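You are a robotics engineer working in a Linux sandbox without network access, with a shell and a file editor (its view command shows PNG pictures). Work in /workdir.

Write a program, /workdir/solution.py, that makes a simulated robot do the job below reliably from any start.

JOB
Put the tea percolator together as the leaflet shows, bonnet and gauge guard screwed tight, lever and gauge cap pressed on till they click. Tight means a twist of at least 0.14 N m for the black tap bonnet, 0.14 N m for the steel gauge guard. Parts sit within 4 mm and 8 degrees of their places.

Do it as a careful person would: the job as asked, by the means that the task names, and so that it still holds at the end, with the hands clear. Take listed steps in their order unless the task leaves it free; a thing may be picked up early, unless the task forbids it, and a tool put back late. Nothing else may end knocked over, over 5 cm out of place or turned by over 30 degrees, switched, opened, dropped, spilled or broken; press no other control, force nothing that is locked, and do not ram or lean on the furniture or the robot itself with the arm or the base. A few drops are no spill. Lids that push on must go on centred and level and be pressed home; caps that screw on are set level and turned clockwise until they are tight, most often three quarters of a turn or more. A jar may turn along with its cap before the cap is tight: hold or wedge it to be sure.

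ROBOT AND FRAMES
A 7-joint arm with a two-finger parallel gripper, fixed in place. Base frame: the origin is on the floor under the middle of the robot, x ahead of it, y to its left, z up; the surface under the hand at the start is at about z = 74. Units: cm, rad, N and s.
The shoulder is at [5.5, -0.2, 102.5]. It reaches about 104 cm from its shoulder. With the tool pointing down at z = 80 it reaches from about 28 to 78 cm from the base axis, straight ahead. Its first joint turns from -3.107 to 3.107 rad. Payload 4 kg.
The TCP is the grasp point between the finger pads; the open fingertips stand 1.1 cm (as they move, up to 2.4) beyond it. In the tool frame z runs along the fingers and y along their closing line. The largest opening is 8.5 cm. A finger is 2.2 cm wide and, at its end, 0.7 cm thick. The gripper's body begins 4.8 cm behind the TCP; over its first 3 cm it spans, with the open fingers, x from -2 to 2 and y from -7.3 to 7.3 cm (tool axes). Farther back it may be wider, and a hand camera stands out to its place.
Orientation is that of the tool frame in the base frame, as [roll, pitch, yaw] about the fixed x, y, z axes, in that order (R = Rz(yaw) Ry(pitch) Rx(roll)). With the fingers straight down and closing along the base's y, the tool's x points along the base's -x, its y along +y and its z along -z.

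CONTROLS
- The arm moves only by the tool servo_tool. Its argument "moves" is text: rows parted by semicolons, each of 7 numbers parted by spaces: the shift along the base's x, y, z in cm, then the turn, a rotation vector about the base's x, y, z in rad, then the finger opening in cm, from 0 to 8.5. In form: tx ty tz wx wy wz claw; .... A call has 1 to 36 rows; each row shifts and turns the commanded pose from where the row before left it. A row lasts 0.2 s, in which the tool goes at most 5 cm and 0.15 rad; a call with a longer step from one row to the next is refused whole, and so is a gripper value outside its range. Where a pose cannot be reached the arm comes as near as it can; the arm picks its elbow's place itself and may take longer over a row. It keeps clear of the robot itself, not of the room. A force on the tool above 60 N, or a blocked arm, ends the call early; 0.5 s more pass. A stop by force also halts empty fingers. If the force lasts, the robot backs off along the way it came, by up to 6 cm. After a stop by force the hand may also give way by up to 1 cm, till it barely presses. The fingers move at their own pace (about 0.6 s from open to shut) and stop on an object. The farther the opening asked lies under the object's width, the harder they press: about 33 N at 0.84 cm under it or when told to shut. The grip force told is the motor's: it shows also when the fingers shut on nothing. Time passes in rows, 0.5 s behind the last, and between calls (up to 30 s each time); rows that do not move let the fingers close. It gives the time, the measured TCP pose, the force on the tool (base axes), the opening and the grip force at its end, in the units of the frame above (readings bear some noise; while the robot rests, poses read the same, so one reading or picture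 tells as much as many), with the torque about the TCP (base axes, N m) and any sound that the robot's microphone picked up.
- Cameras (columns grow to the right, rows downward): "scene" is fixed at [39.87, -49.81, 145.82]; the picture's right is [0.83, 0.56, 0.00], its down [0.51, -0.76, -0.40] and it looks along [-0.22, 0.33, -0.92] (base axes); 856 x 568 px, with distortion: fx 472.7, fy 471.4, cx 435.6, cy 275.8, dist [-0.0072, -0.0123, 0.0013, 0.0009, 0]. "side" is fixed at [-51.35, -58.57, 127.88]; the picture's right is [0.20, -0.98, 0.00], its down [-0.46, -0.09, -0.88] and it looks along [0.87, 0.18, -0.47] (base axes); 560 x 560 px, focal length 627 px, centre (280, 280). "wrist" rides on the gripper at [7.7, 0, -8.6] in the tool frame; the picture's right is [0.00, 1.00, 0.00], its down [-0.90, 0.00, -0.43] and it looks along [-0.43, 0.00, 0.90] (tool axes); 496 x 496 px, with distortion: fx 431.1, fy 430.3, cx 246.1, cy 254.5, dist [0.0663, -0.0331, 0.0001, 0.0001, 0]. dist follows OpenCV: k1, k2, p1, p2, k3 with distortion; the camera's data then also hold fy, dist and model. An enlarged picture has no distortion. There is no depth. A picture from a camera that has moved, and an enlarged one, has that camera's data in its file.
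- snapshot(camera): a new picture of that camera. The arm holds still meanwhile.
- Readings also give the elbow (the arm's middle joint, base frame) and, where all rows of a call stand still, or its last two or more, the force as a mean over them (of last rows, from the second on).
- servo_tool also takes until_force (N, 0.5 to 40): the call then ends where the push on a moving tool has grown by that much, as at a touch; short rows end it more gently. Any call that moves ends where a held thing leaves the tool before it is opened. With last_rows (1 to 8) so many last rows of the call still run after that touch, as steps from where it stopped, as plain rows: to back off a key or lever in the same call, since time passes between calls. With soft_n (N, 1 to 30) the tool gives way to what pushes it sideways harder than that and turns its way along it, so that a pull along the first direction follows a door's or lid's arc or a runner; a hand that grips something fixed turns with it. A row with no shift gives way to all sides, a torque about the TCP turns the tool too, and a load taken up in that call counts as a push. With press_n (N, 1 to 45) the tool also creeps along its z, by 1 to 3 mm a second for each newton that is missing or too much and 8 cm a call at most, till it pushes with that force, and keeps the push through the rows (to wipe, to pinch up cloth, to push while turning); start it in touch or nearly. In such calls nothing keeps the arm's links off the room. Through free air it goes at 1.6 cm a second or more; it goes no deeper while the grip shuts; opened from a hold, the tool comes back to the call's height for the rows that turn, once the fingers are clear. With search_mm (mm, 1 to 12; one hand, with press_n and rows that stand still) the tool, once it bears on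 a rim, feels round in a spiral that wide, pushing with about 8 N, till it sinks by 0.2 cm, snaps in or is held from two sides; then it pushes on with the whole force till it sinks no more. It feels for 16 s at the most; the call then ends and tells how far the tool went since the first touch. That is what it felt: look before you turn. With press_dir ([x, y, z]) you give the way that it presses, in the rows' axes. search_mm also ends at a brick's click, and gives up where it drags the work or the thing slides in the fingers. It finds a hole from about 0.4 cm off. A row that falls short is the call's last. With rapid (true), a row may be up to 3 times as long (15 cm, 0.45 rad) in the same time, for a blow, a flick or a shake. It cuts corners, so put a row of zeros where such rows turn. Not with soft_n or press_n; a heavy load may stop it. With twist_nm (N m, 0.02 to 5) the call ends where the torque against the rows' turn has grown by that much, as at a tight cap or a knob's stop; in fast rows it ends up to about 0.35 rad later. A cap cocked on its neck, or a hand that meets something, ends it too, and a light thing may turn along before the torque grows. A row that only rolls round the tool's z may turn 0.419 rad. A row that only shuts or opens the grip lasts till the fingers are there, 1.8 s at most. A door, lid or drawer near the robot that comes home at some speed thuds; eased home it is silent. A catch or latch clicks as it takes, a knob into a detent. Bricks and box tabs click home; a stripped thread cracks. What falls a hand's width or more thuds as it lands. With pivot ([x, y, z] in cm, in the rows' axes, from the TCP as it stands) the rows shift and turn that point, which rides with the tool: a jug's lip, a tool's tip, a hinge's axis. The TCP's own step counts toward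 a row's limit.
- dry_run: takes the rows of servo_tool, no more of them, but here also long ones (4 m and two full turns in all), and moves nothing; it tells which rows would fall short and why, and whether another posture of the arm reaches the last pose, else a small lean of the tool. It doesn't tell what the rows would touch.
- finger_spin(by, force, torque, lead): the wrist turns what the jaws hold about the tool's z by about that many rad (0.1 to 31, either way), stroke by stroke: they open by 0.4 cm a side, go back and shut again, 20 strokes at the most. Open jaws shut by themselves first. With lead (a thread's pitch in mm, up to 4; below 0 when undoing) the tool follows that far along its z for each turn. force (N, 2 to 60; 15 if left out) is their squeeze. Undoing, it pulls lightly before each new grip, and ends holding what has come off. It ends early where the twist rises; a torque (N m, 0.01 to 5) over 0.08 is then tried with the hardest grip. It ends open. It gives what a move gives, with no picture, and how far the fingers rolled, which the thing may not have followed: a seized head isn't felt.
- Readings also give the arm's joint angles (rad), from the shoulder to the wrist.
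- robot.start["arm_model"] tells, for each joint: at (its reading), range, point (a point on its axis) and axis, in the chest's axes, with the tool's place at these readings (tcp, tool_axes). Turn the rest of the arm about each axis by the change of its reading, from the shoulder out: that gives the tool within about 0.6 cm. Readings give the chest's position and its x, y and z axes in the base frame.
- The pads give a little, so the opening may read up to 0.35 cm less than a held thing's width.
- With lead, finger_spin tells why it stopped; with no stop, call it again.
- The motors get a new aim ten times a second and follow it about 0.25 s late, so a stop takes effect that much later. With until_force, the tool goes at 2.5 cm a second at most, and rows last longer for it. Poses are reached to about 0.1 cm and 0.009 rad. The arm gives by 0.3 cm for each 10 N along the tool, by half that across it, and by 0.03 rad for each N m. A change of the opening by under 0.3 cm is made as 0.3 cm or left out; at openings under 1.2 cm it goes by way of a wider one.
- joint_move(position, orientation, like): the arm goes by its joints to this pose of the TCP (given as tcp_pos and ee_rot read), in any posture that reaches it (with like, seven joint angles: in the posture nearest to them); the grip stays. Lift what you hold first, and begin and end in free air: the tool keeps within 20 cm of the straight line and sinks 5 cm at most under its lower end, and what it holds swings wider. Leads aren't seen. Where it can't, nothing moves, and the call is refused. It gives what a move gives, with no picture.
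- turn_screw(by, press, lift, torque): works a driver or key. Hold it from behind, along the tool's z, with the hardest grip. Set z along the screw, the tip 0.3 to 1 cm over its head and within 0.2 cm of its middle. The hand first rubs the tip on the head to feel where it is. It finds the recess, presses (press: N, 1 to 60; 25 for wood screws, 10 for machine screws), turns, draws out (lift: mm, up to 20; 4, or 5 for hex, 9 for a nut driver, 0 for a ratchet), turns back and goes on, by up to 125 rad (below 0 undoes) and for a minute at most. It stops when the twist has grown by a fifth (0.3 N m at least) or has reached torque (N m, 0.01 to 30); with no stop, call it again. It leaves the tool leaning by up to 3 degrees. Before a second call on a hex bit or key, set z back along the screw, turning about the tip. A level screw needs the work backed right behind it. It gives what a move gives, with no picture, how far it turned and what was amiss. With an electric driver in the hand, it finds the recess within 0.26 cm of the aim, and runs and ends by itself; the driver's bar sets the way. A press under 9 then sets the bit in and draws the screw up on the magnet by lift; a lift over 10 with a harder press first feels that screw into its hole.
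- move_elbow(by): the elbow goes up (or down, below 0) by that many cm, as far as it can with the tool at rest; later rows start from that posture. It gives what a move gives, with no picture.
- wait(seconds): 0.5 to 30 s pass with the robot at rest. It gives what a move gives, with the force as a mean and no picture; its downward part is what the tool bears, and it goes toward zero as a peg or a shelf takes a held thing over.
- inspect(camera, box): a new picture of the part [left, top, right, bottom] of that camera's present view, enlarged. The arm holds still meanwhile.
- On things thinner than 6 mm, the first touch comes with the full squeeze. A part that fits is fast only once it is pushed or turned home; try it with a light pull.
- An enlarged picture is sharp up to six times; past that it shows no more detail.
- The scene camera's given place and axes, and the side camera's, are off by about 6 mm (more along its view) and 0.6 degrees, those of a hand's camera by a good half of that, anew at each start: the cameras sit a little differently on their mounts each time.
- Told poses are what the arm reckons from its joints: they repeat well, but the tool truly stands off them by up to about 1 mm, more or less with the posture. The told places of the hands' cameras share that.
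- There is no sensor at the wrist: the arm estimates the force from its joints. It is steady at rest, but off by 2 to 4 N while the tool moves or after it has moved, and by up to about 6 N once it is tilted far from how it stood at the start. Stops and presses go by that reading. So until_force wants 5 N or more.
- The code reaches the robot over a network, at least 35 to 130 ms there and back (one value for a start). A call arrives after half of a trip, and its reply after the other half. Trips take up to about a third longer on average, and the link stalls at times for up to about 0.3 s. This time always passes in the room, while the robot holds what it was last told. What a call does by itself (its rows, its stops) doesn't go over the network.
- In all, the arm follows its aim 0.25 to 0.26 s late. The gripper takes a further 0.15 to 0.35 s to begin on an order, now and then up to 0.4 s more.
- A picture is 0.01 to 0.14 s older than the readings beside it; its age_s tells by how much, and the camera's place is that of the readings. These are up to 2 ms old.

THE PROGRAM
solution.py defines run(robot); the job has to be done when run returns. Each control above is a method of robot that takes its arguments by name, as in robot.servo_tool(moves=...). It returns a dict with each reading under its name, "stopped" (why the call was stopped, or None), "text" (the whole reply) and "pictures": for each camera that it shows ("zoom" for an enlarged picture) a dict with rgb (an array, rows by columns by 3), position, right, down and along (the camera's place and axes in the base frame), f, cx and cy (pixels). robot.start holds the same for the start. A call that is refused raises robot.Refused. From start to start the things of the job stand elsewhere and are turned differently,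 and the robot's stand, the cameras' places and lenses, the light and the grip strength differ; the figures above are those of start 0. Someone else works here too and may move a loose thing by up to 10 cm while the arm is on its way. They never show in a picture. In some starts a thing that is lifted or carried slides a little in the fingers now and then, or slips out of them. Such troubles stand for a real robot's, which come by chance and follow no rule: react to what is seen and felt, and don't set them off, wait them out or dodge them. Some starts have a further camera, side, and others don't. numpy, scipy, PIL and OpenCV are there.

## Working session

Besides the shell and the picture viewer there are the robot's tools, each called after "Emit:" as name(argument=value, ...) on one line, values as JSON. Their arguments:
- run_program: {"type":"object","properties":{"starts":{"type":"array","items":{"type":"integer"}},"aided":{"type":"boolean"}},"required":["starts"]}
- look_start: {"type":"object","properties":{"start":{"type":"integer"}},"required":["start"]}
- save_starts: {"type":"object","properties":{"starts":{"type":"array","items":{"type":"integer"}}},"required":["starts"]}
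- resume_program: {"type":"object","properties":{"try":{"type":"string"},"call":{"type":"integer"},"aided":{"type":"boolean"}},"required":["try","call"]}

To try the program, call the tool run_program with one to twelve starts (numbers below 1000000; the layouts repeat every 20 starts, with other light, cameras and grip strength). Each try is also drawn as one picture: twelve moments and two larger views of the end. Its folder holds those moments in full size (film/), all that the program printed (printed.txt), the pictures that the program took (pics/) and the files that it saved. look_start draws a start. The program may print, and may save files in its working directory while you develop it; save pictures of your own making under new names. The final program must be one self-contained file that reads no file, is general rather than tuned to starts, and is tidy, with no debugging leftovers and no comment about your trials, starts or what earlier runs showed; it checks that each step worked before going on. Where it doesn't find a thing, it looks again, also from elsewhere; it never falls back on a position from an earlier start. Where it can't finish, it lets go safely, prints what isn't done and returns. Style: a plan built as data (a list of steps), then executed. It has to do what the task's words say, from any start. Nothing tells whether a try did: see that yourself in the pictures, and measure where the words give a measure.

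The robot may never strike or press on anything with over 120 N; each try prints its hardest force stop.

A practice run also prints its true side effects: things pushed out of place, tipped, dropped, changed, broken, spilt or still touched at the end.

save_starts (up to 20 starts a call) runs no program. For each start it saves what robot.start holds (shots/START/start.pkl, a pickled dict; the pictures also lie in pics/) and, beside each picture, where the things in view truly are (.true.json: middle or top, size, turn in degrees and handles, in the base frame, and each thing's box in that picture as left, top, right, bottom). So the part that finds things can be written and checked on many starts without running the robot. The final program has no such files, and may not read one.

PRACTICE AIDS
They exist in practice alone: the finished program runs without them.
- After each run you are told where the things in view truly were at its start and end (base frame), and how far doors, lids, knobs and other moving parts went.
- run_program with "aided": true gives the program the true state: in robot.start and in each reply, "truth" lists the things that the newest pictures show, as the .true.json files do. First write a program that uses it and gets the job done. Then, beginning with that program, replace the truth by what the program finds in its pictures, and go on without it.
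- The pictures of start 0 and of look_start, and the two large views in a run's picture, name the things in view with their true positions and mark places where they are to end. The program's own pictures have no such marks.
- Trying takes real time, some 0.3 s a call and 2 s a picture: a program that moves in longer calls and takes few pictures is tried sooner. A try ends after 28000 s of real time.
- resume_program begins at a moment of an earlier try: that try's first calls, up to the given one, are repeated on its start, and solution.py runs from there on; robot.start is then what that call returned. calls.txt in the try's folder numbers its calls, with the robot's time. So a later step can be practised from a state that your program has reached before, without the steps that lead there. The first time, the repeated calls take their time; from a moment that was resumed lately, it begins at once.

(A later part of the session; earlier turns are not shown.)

View /workdir/pics/m.png

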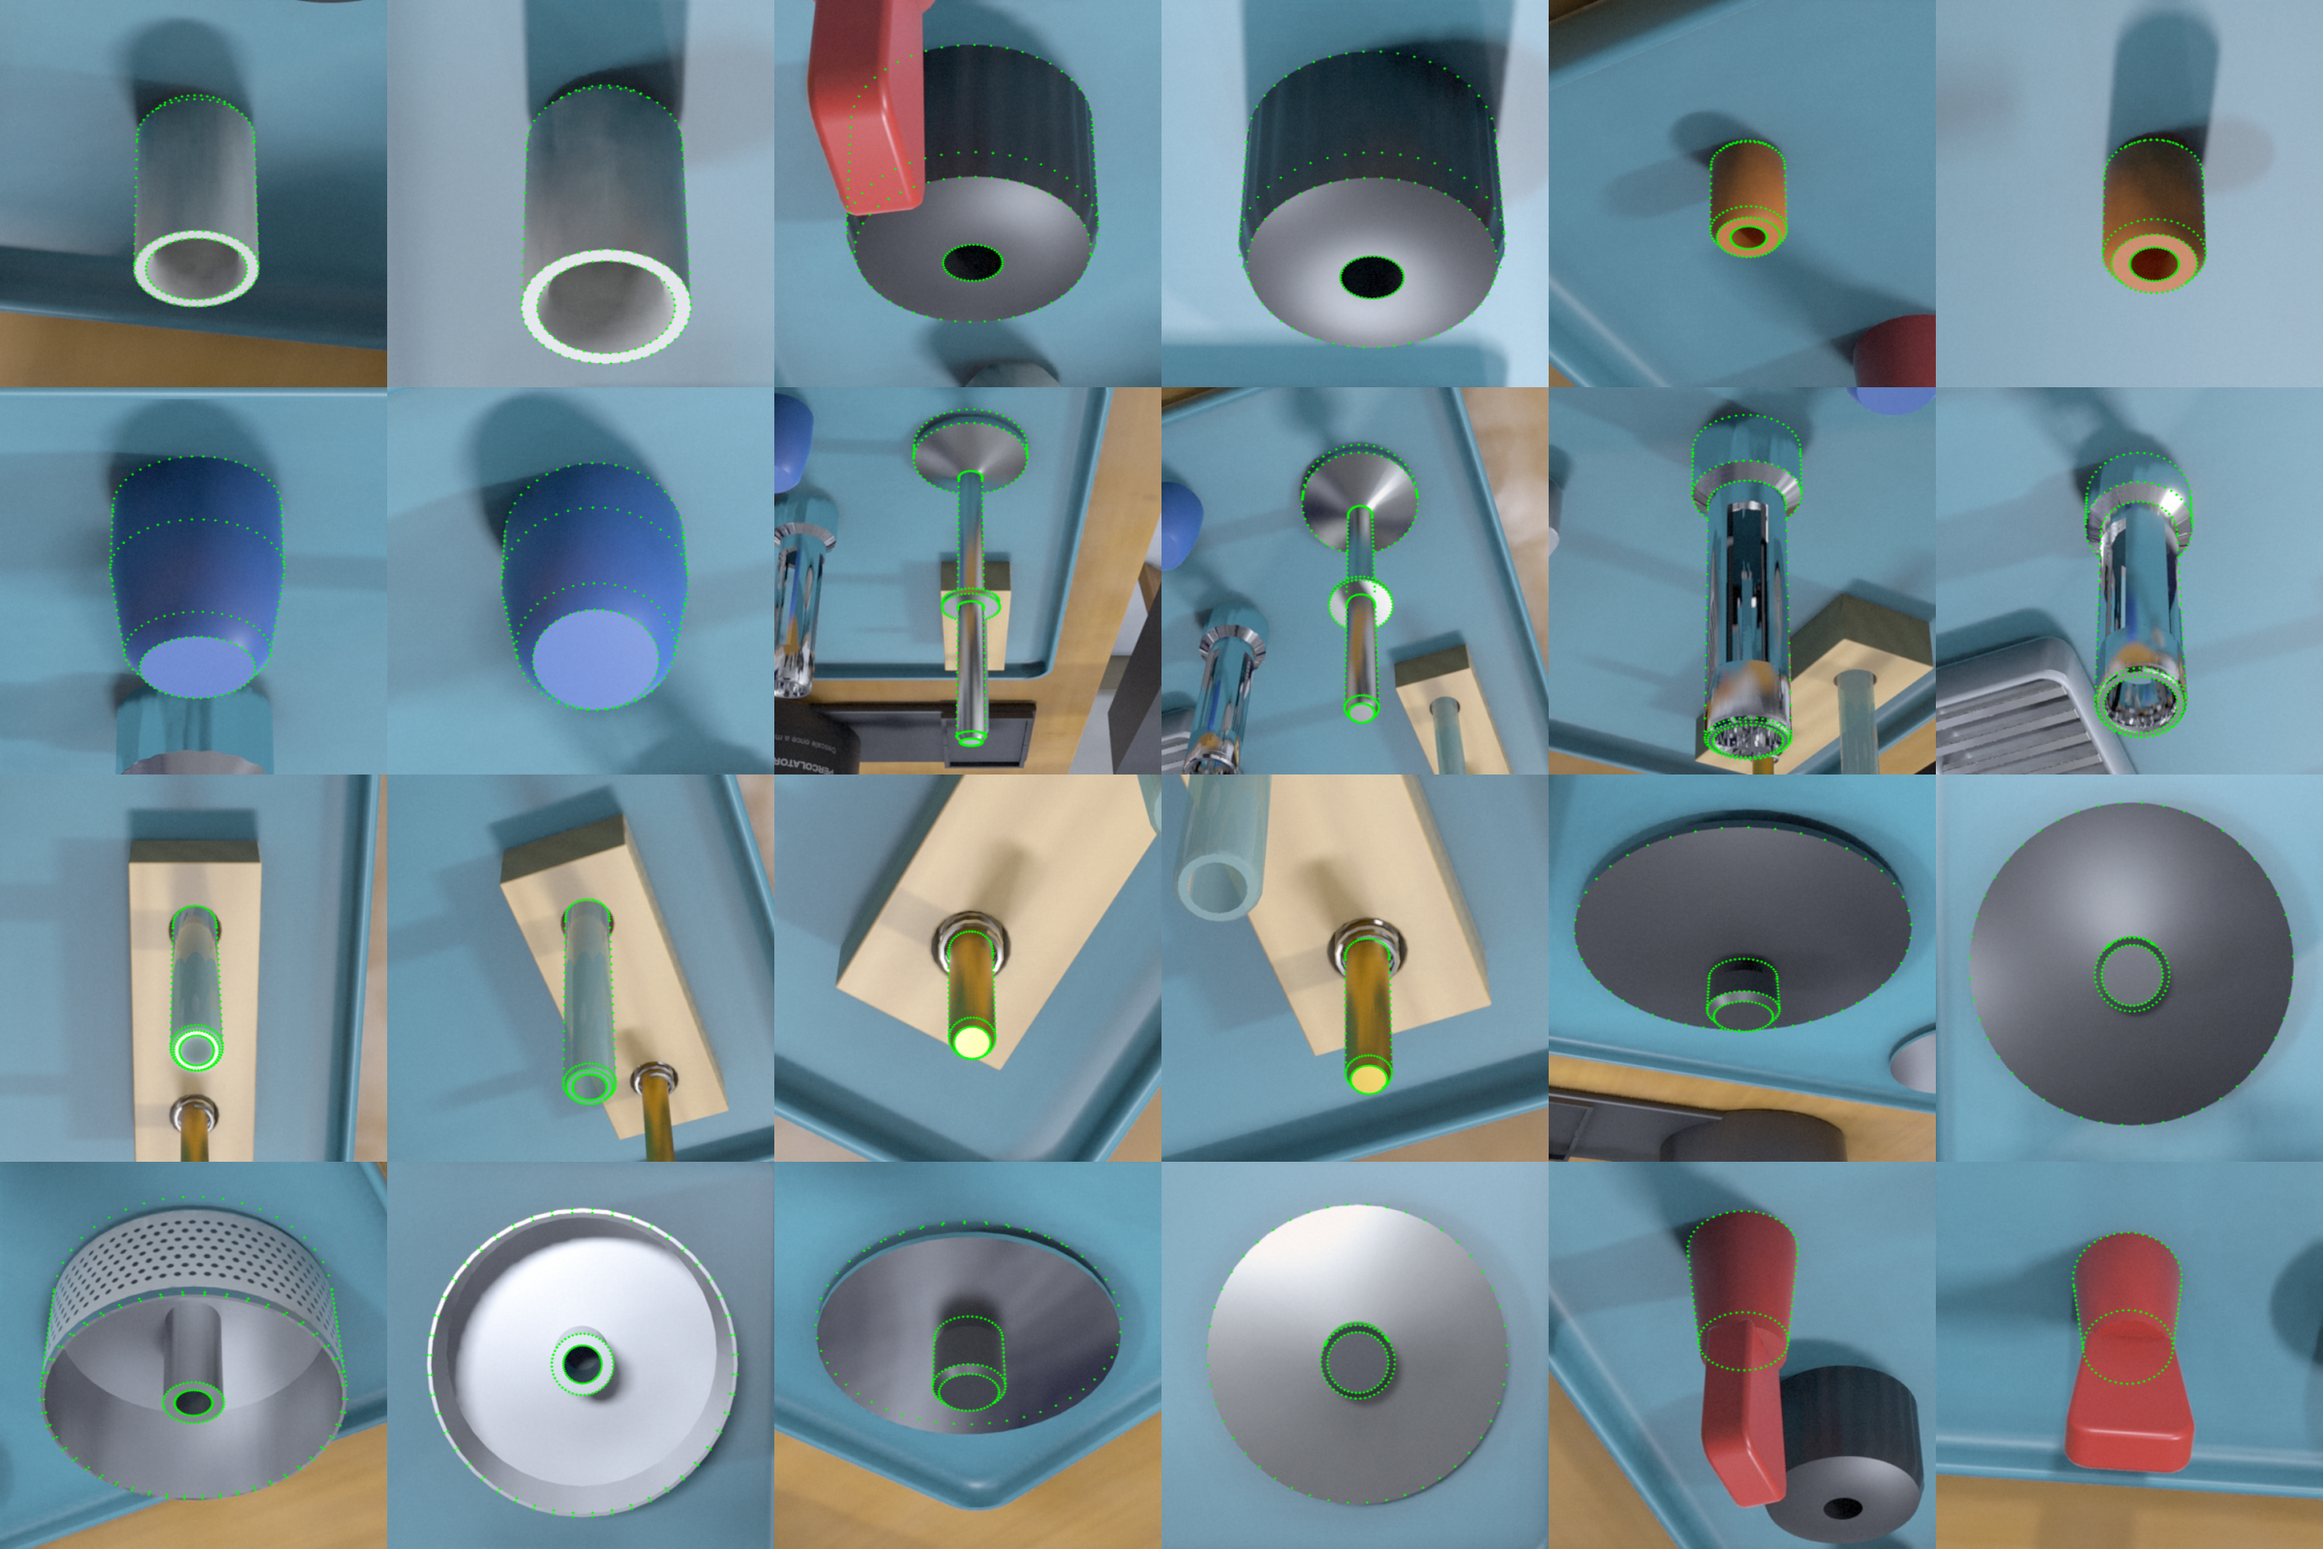

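```bash
cd /workdir; ls; ls dev runs; wc -l dev/*.py; cat dev/vis.py
```

```text
dev
pics
runs
shots
solution.py
start0
dev:
arm1.py
fit0.py
lib0.py
mod.py
mont.py
mount1.npy
mount17.npy
mount3.npy
padfit.npy
t1.py
t10.py
t2.py
t3.py
t4.py
t5.py
t6.py
t7.py
t8.py
t9.py
vis.py

runs:
002_start1
003_start1
004_start1
005_start1
005_start17
005_start3
006_start1
007_start1
   90 dev/arm1.py
   53 dev/fit0.py
   56 dev/lib0.py
   28 dev/mod.py
   13 dev/mont.py
   25 dev/t1.py
   43 dev/t10.py
   17 dev/t2.py
   35 dev/t3.py
   22 dev/t4.py
   10 dev/t5.py
   30 dev/t6.py
   30 dev/t7.py
   16 dev/t8.py
   15 dev/t9.py
  101 dev/vis.py
  584 total
import numpy as np, cv2
from scipy.spatial.transform import Rotation
from scipy.optimize import least_squares

def turn(vector):
    return Rotation.from_rotvec(vector).as_matrix()

class Shot:
    """A picture with its camera; `mount` corrects the hand camera's told place."""
    def __init__(self, picture, p=None, R=None, mount=None):
        self.rgb = picture['rgb'].astype(np.float32)
        self.eye = np.array(picture['position'], float)
        self.axes = Rotation.from_matrix(np.array([picture[k] for k in ('right', 'down', 'along')]).T).as_matrix()
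        self.focal = np.array([picture['f'], picture.get('fy', picture['f'])])
        self.centre = np.array([picture['cx'], picture['cy']])
        self.dist = np.array(picture.get('dist', np.zeros(5)), float)
        self.p, self.R = p, R
        if mount is not None:
            shift, Q = mount
            self.eye = p + R @ (Q @ R.T @ (self.eye - p) + shift)
            self.axes = R @ Q @ R.T @ self.axes
    def pixels(self, points):
        local = (np.asarray(points) - self.eye) @ self.axes
        xy = local[..., :2] / np.maximum(local[..., 2:], 1e-3)
        if self.dist.any():
            k1, k2, p1, p2, k3 = self.dist
            x, y = xy[..., 0], xy[..., 1]
            r2 = np.minimum(x * x + y * y, 1.5)
            gain = 1 + r2 * (k1 + r2 * (k2 + r2 * k3))
            xy = np.stack([x * gain + 2 * p1 * x * y + p2 * (r2 + 2 * x * x), y * gain + p1 * (r2 + 2 * y * y) + 2 * p2 * x * y], -1)
        return xy * self.focal + self.centre
    def inside(self, uv, margin=2):
        h, w = self.rgb.shape[:2]
        return (uv[..., 0] > margin) & (uv[..., 1] > margin) & (uv[..., 0] < w - 1 - margin) & (uv[..., 1] < h - 1 - margin)
    def sample(self, uv, image=None):
        uv = uv.astype(np.float32)
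        return cv2.remap(self.rgb if image is None else image, uv[..., 0], uv[..., 1], cv2.INTER_LINEAR, borderMode=cv2.BORDER_REPLICATE)
    def grad(self):
        if not hasattr(self,'_g'):
            im = cv2.GaussianBlur(np.sqrt(self.rgb + 8) * 20, (0, 0), 1.0)
            self._g = cv2.Sobel(im, cv2.CV_32F, 1, 0) / 8, cv2.Sobel(im, cv2.CV_32F, 0, 1) / 8
        return self._g

def line(a, b, n=12):
    a, b = np.array(a, float), np.array(b, float)
    t = (np.arange(n)[:, None] + .5) / n
    return np.hstack([a + t * (b - a), np.tile((b - a) / np.linalg.norm(b - a), (n, 1))])

def circle(r, z, n=48, a0=0, a1=2*np.pi):
    t = a0+(np.arange(n)+.5)/n*(a1-a0)
    return np.stack([r*np.cos(t), r*np.sin(t), z+0*t, -np.sin(t), np.cos(t), 0*t], 1)

def match(shot, E, reach):
    uv = shot.pixels(E[:, :3]); t = shot.pixels(E[:, :3] + .01 * E[:, 3:]) - uv
    n = t[:, ::-1] * [1, -1] / np.linalg.norm(t, axis=1, keepdims=True)
    s = np.arange(-reach, reach + .01, .25)
    at = uv[:, None] + s[None, :, None] * n[:, None]
    gx, gy = (shot.sample(at, g) for g in shot.grad())
    g = np.linalg.norm(gx * n[:, :1, None] + gy * n[:, 1:, None], axis=2)
    peak = np.zeros_like(g, bool); peak[:, 1:-1] = (g[:, 1:-1] >= g[:, :-2]) & (g[:, 1:-1] > g[:, 2:])
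    sc = np.where(peak, g / (g + 4) * np.exp(-.5 * (s / reach) ** 2), 0)
    k = sc.argmax(1); i = np.arange(len(k))
    w = np.where(peak[i, k] & shot.inside(uv), g[i, k]**2 / (g[i, k]**2 + 4), 0)
    return at[i, k], n, w

def fit(shots, model, x0, sigma, reaches=(8, 5, 3, 2), px=0.7):
    x0 = np.array(x0, float); x = x0.copy(); sigma = np.array(sigma, float)
    for reach in reaches:
        M = [match(s, model(x, s), reach) for s in shots]
        def res(d):
            y = x0 + d * sigma
            r = np.concatenate([np.sqrt(w) * ((s.pixels(model(y, s)[:, :3]) - at) * n).sum(1) for s, (at, n, w) in zip(shots, M)])
            c = reach / 4
            return np.r_[np.sign(r) * c * np.sqrt(np.log1p((r / c) ** 2)) / px, d]
        r = least_squares(res, (x - x0) / sigma, max_nfev=12)
        x = x0 + r.x * sigma
    errs = [(((s.pixels(model(x, s)[:, :3]) - at) * n).sum(1), w) for s, (at, n, w) in zip(shots, M)]
    return x, errs

def draw(shot, E, scale=1, gamma=.7):
    im = (255 * (shot.rgb / 255) ** gamma).astype(np.uint8); im = cv2.resize(im, None, fx=scale, fy=scale, interpolation=cv2.INTER_CUBIC)
    for u in (shot.pixels(E[:, :3]) + .5) * scale - .5:
        if np.abs(u).max() < 5000: cv2.circle(im, tuple(np.round(u * 8).astype(int)), 8, (0, 255, 0), -1, cv2.LINE_AA, 3)
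    return im
def place(E, p, R):
    return np.hstack([E[:, :3] @ R.T + p, E[:, 3:] @ R.T])
def show(ims, cols=4, name='m'):
    h = max(i.shape[0] for i in ims); w = max(i.shape[1] for i in ims); cols=min(cols,len(ims))
    M = np.zeros((h * ((len(ims) + cols - 1) // cols), w * cols, 3), np.uint8)
    for k, i in enumerate(ims): M[k // cols * h:k // cols * h + i.shape[0], k % cols * w:k % cols * w + i.shape[1]] = i
    cv2.imwrite(f'/workdir/pics/{name}.png', M[..., ::-1])
def shift_search(shot, E, span):
    uv = shot.pixels(E[:, :3]); t = shot.pixels(E[:, :3] + .01 * E[:, 3:]) - uv
    n = t[:, ::-1] * [1, -1] / np.linalg.norm(t, axis=1, keepdims=True)
    gx, gy = shot.grad(); S = np.zeros((2*span+1,)*2); P=span+2
    gx=np.pad(gx,((P,P),(P,P),(0,0))); gy=np.pad(gy,((P,P),(P,P),(0,0)))
    for (u, v), (a, b) in zip(np.round(uv[shot.inside(uv)]).astype(int), n[shot.inside(uv)]):
        sl = np.s_[v+2:v+2+2*span+1, u+2:u+2+2*span+1]
        g = ((gx[sl]*a+gy[sl]*b)**2).sum(2); S += g/((gx[sl]**2+gy[sl]**2).sum(2)+4)
    i, j = np.unravel_index(S.argmax(), S.shape)
    return np.array([j-span, i-span]), S.max()/shot.inside(uv).sum()
```

```bash
cd /workdir; cat dev/arm1.py; cat dev/mod.py; cat dev/fit0.py; cat dev/mont.py; cat dev/t8.py
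```

```text
import time, pickle
def about_z(a): return turn([0, 0, a])
def tool(az, lean=0.0):
    return about_z(az) @ turn([0, lean, 0]) @ np.diag([1., -1, -1])
def wrap(a): return (a + np.pi) % (2 * np.pi) - np.pi
EYE0=np.array([7.69,0,-8.72]); AX0=turn([0,-np.arcsin(.43),0])@np.array([[0,-1,0],[1,0,0],[0,0,1.]])
def pads(width):
    g=width/2+.017; z0={5:-1.65,8:-2.647,9:-2.647,2:-1.334}[round(width)]; L=3.409; th=.661; rub=.154; hw=1.1
    E=[]
    for s in (1,-1):
        for y in (g+rub,g+th): E.append(line([hw,s*y,z0+.1],[hw,s*y,z0+L-.4],16))
        E.append(line([hw,s*(g+.05),z0+L],[hw,s*(g+th-.05),z0+L],8))
        E.append(line([hw,s*(g+.2),z0],[hw,s*(g+th-.05),z0],8))
        E.append(line([-hw,s*g,z0+.9],[-hw,s*g,z0+L-.4],16))
    return np.vstack(E)
class Arm:
    def __init__(s,robot):
        s.robot=robot; s.take(robot.start); s.w=8.5; s.cp,s.cR=s.p,s.R; s.shots=[]; s.eye,s.axes=EYE0,AX0
        s.model=robot.start['arm_model']
    def take(s,r):
        if 'tcp_pos' in r:
            s.p=np.array(r['tcp_pos']); s.R=Rotation.from_euler('xyz',r['ee_rot']).as_matrix(); s.last=r; s.q=np.array(r['joint angles'])
        return r
    def rows(s,p,R,w,v=4.0,om=0.14):
        d=np.array(p)-s.cp; rv=Rotation.from_matrix(R@s.cR.T).as_rotvec()
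        n=int(max(1,np.ceil(np.linalg.norm(d)/v),np.ceil(np.linalg.norm(rv)/om)))
        return [[*(d/n),*(rv/n),w]]*n
    def send(s,rows,**k):
        for i in range(0,len(rows),36):
            r=s.take(s.robot.servo_tool(moves='; '.join(' '.join('%.4f'%x for x in row) for row in rows[i:i+36]),**k))
            for row in rows[i:i+36]:
                s.cp=s.cp+row[:3]; s.cR=turn(row[3:6])@s.cR
            if r['stopped'] or k: print('STOP',r['stopped'],[l for l in r['text'].split('\n') if l.split(':')[0] not in ('clock','tcp_pos','ee_rot','contact_force','moment','width','gripper_force','joint angles','elbow','chest position','chest axes',"joints allow a turn about the tool's z of")]); s.cp,s.cR=s.p,s.R; break
        return r
    def log(s,n,p,R):
        r=s.last
        print(file=LOG,flush=True,*(n,np.round(p,2),'err',np.round(s.p-p,2),np.round(Rotation.from_matrix(s.R@R.T).as_rotvec(),3),'F',r['contact_force'],'M',r['moment'],'w',r['width'],r['gripper_force'],'q',np.round(s.q,2),'t',r['clock']))
    def go(s,p,R=None,w=None,v=4.0,**k):
        R=s.cR if R is None else R
        if w is not None: s.w=w
        r=s.send(s.rows(p,R,s.w,v),**k); s.log('go',p,R)
        return r
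    def fk(s,q):
        m=s.model; p=np.array(m['tcp']); R=np.array(m['tool_axes']).T
        for i in range(6,-1,-1):
            Q=turn(np.array(m['axis'][i])*(q[i]-m['at'][i])); o=np.array(m['point'][i]); p=o+Q@(p-o); R=Q@R
        return p+s.robot.start['chest position'],R
    def ik(s,p,R):
        w=p-R[:,2]*31; az=np.arctan2(w[1],w[0]-6); q7=wrap(np.arctan2(R[1,0],R[0,0])-az)
        q0=np.array([az,.3,0,1.7,0,1.15,q7]); lim=np.array(s.model['range'])+[.06,-.06]
        def res(q):
            a,A=s.fk(q); return np.r_[a-p,Rotation.from_matrix(A@R.T).as_rotvec()*30,.05*(q-q0)*[1,.1,1,.1,.5,.1,.1]]
        r=least_squares(res,np.clip(q0,lim[:,0]+.01,lim[:,1]-.01),bounds=lim.T); return r.x,np.linalg.norm(r.fun[:6])
    def jump(s,p,R):
        q,e=s.ik(np.array(p,float),R); t=time.time()
        r=s.take(s.robot.joint_move(position=[float(x) for x in p],orientation=Rotation.from_matrix(R).as_euler('xyz').tolist(),like=q.tolist()))
        s.cp,s.cR=np.array(p,float),R; s.log('jump %.1f %s %.2f'%(time.time()-t,np.round(q,2),e),p,R); return r
    def shot(s,pic,tag):
        c=Shot(pic); c.p,c.R,c.w=s.p,s.R,s.last['width']; c.eye=s.p+s.R@s.eye; c.axes=s.R@s.axes
        s.shots.append(dict(pic,tag=tag,p=s.p,R=s.R,w=c.w,position=c.eye,right=c.axes[:,0],down=c.axes[:,1],along=c.axes[:,2])); return c
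    def snap(s,tag=''):
        return s.shot(s.robot.snapshot(camera='wrist')['pictures']['wrist'],tag)
    def zoom(s,P,size,cam='wrist',tag=''):
        c=Shot(s.robot.start['pictures'][cam])
        if cam=='wrist': c.eye=s.p+s.R@s.eye; c.axes=s.R@s.axes
        u=c.pixels(np.array(P,float)); h=max(42,0.5*size*c.focal[0]/((np.array(P)-c.eye)@c.axes[:,2]))
        H,W=c.rgb.shape[:2]; h=min(h,H/2); u=np.clip(u,[h,h],[W-h,H-h])
        z=s.robot.inspect(camera=cam,box=[int(u[0]-h),int(u[1]-h),int(u[0]+h),int(u[1]+h)])['pictures']['zoom']
        if cam=='wrist': return s.shot(z,tag)
        s.shots.append(dict(z,tag=tag,p=s.p,R=s.R,w=s.last['width'])); return Shot(z)
    def calibrate(s):
        sh=[]
        for w in (5,8.5):
            s.go(s.cp,w=w); s.go(s.cp)
            sh+=[s.zoom(s.p+s.R@[1.1,k*(w/2+.3),0.3-(w>6)*.6],5,tag='fing') for k in (1,-1)]
        def model(x,c): return place(place(pads(c.w),x[:3],turn(x[3:6])),c.p,c.R)
        x=np.zeros(6); best=(-1,)
        for dv in np.arange(-1.2,1.21,.15):
            x[:3]=dv*np.array([-.55,0,.83]); r=[shift_search(c,model(x,c),70) for c in sh[:2]]
            sc=r[0][1]+r[1][1]-np.abs(r[0][0]-r[1][0]).sum()*.01
            if sc>best[0]: best=(sc,x[:3]+s.axes[:,:2]@(r[0][0]+r[1][0])/2*11.3/sh[0].focal[0])
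        x[:3]=best[1]; x,e=fit(sh[:2],model,x,[.5,.5,.5,.006,.006,.006],(12,8,5)); x,e=fit(sh,model,x,[.5,.5,.5,.006,.006,.006],(6,3,2))
        Q=turn(x[3:]).T; s.eye=Q@(s.eye-x[:3]); s.axes=Q@s.axes
        print('calib',np.round(s.eye,3),np.round(s.axes[:,2],4),round(best[0],2),[round(np.median(abs(r[w>.3])),2) for r,w in e])
    def view(s,P,az,tilt,dist,jump=True):
        R=tool(az,tilt); p=np.array(P)-R@(s.eye+dist*s.axes[:,2])
        return s.jump(p,R) if jump else s.go(p,R)
    def save(s): pickle.dump(s.shots,open('shots.pkl','wb'))
np.set_printoptions(suppress=True,linewidth=200)
LOG=open('log.txt','w')
def lathe(profile, eye, holes=(), n=48):
    """The edges of a turned shape that show from `eye` (in the shape's own frame)."""
    P = np.array(profile, float); rho, phi = np.hypot(eye[0], eye[1]), np.arctan2(eye[1], eye[0])
    E = [circle(r, z, n) for r, z in P]
    for (r0, z0), (r1, z1) in zip(P, P[1:]):
        if z1 - z0 > .5:
            c = (r0 + (eye[2] - z0) * (r1 - r0) / (z1 - z0)) / max(rho, 1e-6)
            if abs(c) < .98:
                for a in (phi + np.arccos(c), phi - np.arccos(c)):
                    E.append(line([r0*np.cos(a), r0*np.sin(a), z0], [r1*np.cos(a), r1*np.sin(a), z1], int(min(20, 4 + 4*(z1-z0)))))
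    E = np.vstack(E)
    ray = eye - E[:, :3]; ray /= np.linalg.norm(ray, axis=1, keepdims=True)
    Q = E[:, None, :3] + ray[:, None] * np.geomspace(.06, 16, 40)[None, :, None]
    hidden = (np.hypot(Q[..., 0], Q[..., 1]) < np.interp(Q[..., 2], P[:, 1] + 1e-4*np.arange(len(P)), P[:, 0], 0, 0) - .012).any(1)
    return np.vstack([E[~hidden]] + [circle(r, z, n) for r, z in holes])
PROF=dict(
 cup=([(.8,0),(.97,.3),(.97,3)],[(.79,3)]),
 bonnet=([(2,0),(2,2.2),(1.87,2.5)],[(.46,2.8)]),
 seal=([(.48,0),(.61,.15),(.61,1.45),(.48,1.6)],[(.29,1.6)]),
 cap=([(1.4,0),(1.4,1.2),(1.15,2.8),(.9,3.1)],[]),
 stem=([(2.4,0),(2.4,.35),(.5,1.5),(.5,7.4),(1.1,7.4),(1.1,7.6),(.5,7.6),(.5,12.6),(.38,12.8)],[]),
 guard=([(1.5,0),(1.5,1.4),(1.03,1.8),(1.03,8.9),(.95,9)],[(.78,9)]),
 tube=([(.6,1.7),(.6,8.5),(.53,8.6)],[(.38,8.6)]),
 plunger=([(.39,2),(.39,5.45),(.3,5.6)],[]),
 lid=([(7.8,1.0),(1.5,2.8),(1.55,4.6),(1.35,4.9)],[]),
 basket=([(4.55,0),(4.55,4)],[(4.42,4),(.9,4),(.57,4)]),
 cover=([(4.7,0),(4.7,.3),(1.05,.6),(1.05,2.45),(.9,2.6)],[]),
 lever=([(1.17,0),(.9,2.7)],[]))
import numpy as np, cv2, pickle, sys
from scipy.optimize import least_squares
from scipy.ndimage import map_coordinates
sys.path.insert(0,'/workdir/dev')
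from lib0 import *
def corrected(s,m):
    # m: shift (tool axes) and turn (tool axes)
    c=dict(s); R=s['R']; Q=R@Rot.from_rotvec(m[3:6]).as_matrix()@R.T
    c['position']=s['position']+R@m[:3]
    for k in ('right','down','along'): c[k]=Q@(s[k]/np.linalg.norm(s[k]))
    return c
def back(c,uv,z):
    uv=np.asarray(uv,float)
    if 'dist' in c:
        K=np.array([[c['f'],0,c['cx']],[0,c['fy'],c['cy']],[0,0,1]]); xy=cv2.undistortPoints(uv.reshape(-1,1,2),K,np.array(c['dist'])).reshape(uv.shape)
    else: xy=(uv-[c['cx'],c['cy']])/c['f']
    d=xy[...,:1]*c['right']+xy[...,1:]*c['down']+c['along']
    return c['position']+d*((z-c['position'][2])/d[...,2:])
def rect(c,centre,half,res):
    g=np.arange(-half,half+res/2,res); X,Y=np.meshgrid(g,g)
    uv=proj(c,np.stack([X+centre[0],Y+centre[1],X*0+centre[2]],-1)).astype(np.float32)
    return cv2.remap(c['rgb'],uv[...,0],uv[...,1],cv2.INTER_LINEAR,borderMode=cv2.BORDER_REPLICATE),g
def circ(C,r,n=90):
    t=np.linspace(0,2*np.pi,n,endpoint=False); return np.array(C)+r*np.stack([np.cos(t),np.sin(t),0*t],-1)
def ringfind(c,C,radii,half=1.0,res=0.02):
    im,g=rect(c,C,half+max(radii)+0.2,res); im=cv2.GaussianBlur(im.astype(np.float32),(0,0),1.0)
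    gx=cv2.Sobel(im,cv2.CV_32F,1,0)/8; gy=cv2.Sobel(im,cv2.CV_32F,0,1)/8
    a=(gx*gx-gy*gy).sum(2); b=(2*gx*gy).sum(2); m=np.hypot(a,b); k=1/(m+9); a*=k;b*=k
    n=int((max(radii)+0.1)/res); y,x=np.mgrid[-n:n+1,-n:n+1]*res; r=np.hypot(x,y); t=np.arctan2(y,x)
    w=sum(np.exp(-.5*((r-q)/res)**2)/q for q in radii); w/=w.sum()
    S=cv2.filter2D(a,-1,(w*np.cos(2*t)).astype(np.float32))+cv2.filter2D(b,-1,(w*np.sin(2*t)).astype(np.float32))
    i,j=np.unravel_index(S.argmax(),S.shape); return np.array([C[0]+g[j],C[1]+g[i],C[2]]),S.max()
def polar(c,C,rs,n=180):
    P=np.stack([circ(C,r,n) for r in rs],1); uv=proj(c,P).astype(np.float32)
    return cv2.remap(c['rgb'].astype(np.float32),uv[...,0],uv[...,1],cv2.INTER_CUBIC,borderMode=cv2.BORDER_REPLICATE)
def bandfind(c,C,ri,ro,half=1.0,res=0.02,scales=(1,)):
    im,g=rect(c,C,half+ro+0.2,res); im=cv2.GaussianBlur(im.astype(np.float32),(0,0),0.8)
    gx=cv2.Sobel(im,cv2.CV_32F,1,0)/8; gy=cv2.Sobel(im,cv2.CV_32F,0,1)/8
    a=(gx*gx-gy*gy).sum(2); b=(2*gx*gy).sum(2); m=np.hypot(a,b); k=1/(m+16); a*=k;b*=k; m*=k
    best=(-9,)
    for sc in scales:
        n=int((ro*sc+0.1)/res); y,x=np.mgrid[-n:n+1,-n:n+1]*res; r=np.hypot(x,y)/sc; t=np.arctan2(y,x)
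        w=sum(np.exp(-.5*((r-q)/res)**2)/q for q in (ri,ro)); w/=w.sum()
        v=((r>ri+2.5*res)&(r<ro-2.5*res))*1.; v/=v.sum()
        S=cv2.filter2D(a,-1,(w*np.cos(2*t)).astype(np.float32))+cv2.filter2D(b,-1,(w*np.sin(2*t)).astype(np.float32))-cv2.filter2D(m,-1,v.astype(np.float32))
        S=S[n:-n,n:-n]; i,j=np.unravel_index(S.argmax(),S.shape)
        if S.max()>best[0]: best=(S.max(),np.array([C[0]+g[j+n],C[1]+g[i+n],C[2]]),sc)
    return best
def edgepts(c,C,r,reach=0.06,n=120):
    rs=r+np.arange(-reach,reach+.001,0.005); p=polar(c,C,rs,n); g=np.linalg.norm(np.gradient(cv2.GaussianBlur(p,(0,0),1.0,sigmaY=0.1),axis=1),axis=2)
    k=g.argmax(1); ok=(k>0)&(k<len(rs)-1)&(g.max(1)>1.0); t=np.linspace(0,2*np.pi,n,endpoint=False)
    P=np.array(C)+rs[k][:,None]*np.stack([np.cos(t),np.sin(t),0*t],-1)
    return proj(c,P[ok])
import sys
from PIL import Image, ImageDraw
def mont(files,out,cols=3,size=None):
    ims=[Image.open(f).convert('RGB') for f in files]
    if size: ims=[i.resize((size,int(size*i.height/i.width)),Image.LANCZOS) for i in ims]
    w=max(i.width for i in ims); h=max(i.height for i in ims)
    cols=min(cols,len(ims))
    M=Image.new('RGB',(cols*w,((len(ims)+cols-1)//cols)*h))
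    for k,(i,f) in enumerate(zip(ims,files)):
        M.paste(i,((k%cols)*w,(k//cols)*h)); ImageDraw.Draw(M).text(((k%cols)*w+3,(k//cols)*h+3),'/'.join(f.replace('/pics','').split('/')[-2:])[:-4],fill=(255,255,0))
    M.save(out)
if __name__=='__main__':
    mont(sys.argv[3:],'/workdir/pics/m.png',int(sys.argv[1]),int(sys.argv[2]) or None)
from vis import *
import pickle
S=pickle.load(open('/workdir/runs/007_start1/shots.pkl','rb'))
def plane(s,o,a,b,ra,rb,res,step=1,gam=.55):
    A,B=np.meshgrid(np.arange(*ra,res),np.arange(rb[1],rb[0],-res))
    im=s.sample(s.pixels(o+A[...,None]*a+B[...,None]*b)); im=(255*(im/255)**gam).astype(np.uint8); g=im.copy()
    for x in np.arange(np.ceil(ra[0]/step)*step,ra[1],step):
        u=int(round((x-ra[0])/res)); cv2.line(g,(u,0),(u,2000),(255,255,0)); cv2.putText(im,'%g'%x,(u+2,12),0,.4,(255,255,0)); cv2.putText(g,'%g'%x,(u+2,12),0,.4,(255,255,0))
    for y in np.arange(np.ceil(rb[0]/step)*step,rb[1],step):
        v=int(round((rb[1]-y)/res)); cv2.line(g,(0,v),(2000,v),(255,255,0)); cv2.putText(im,'%g'%y,(2,v-2),0,.4,(255,255,0)); cv2.putText(g,'%g'%y,(2,v-2),0,.4,(255,255,0))
    return cv2.addWeighted(im,.75,g,.25,0)
if __name__=='__main__':
    H=[s for s in S if s['tag']=='hand']; ims=[]
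    for i in (2,3,4,5):
        d=H[i]; s=Shot(d); ims.append(plane(s,d['p'],d['R'][:,0 if i<3 else 1],-d['R'][:,2],(-11,12) if i<3 else (-8.5,8.5),(-4,20),.03))
    show([np.hstack(ims)])
```

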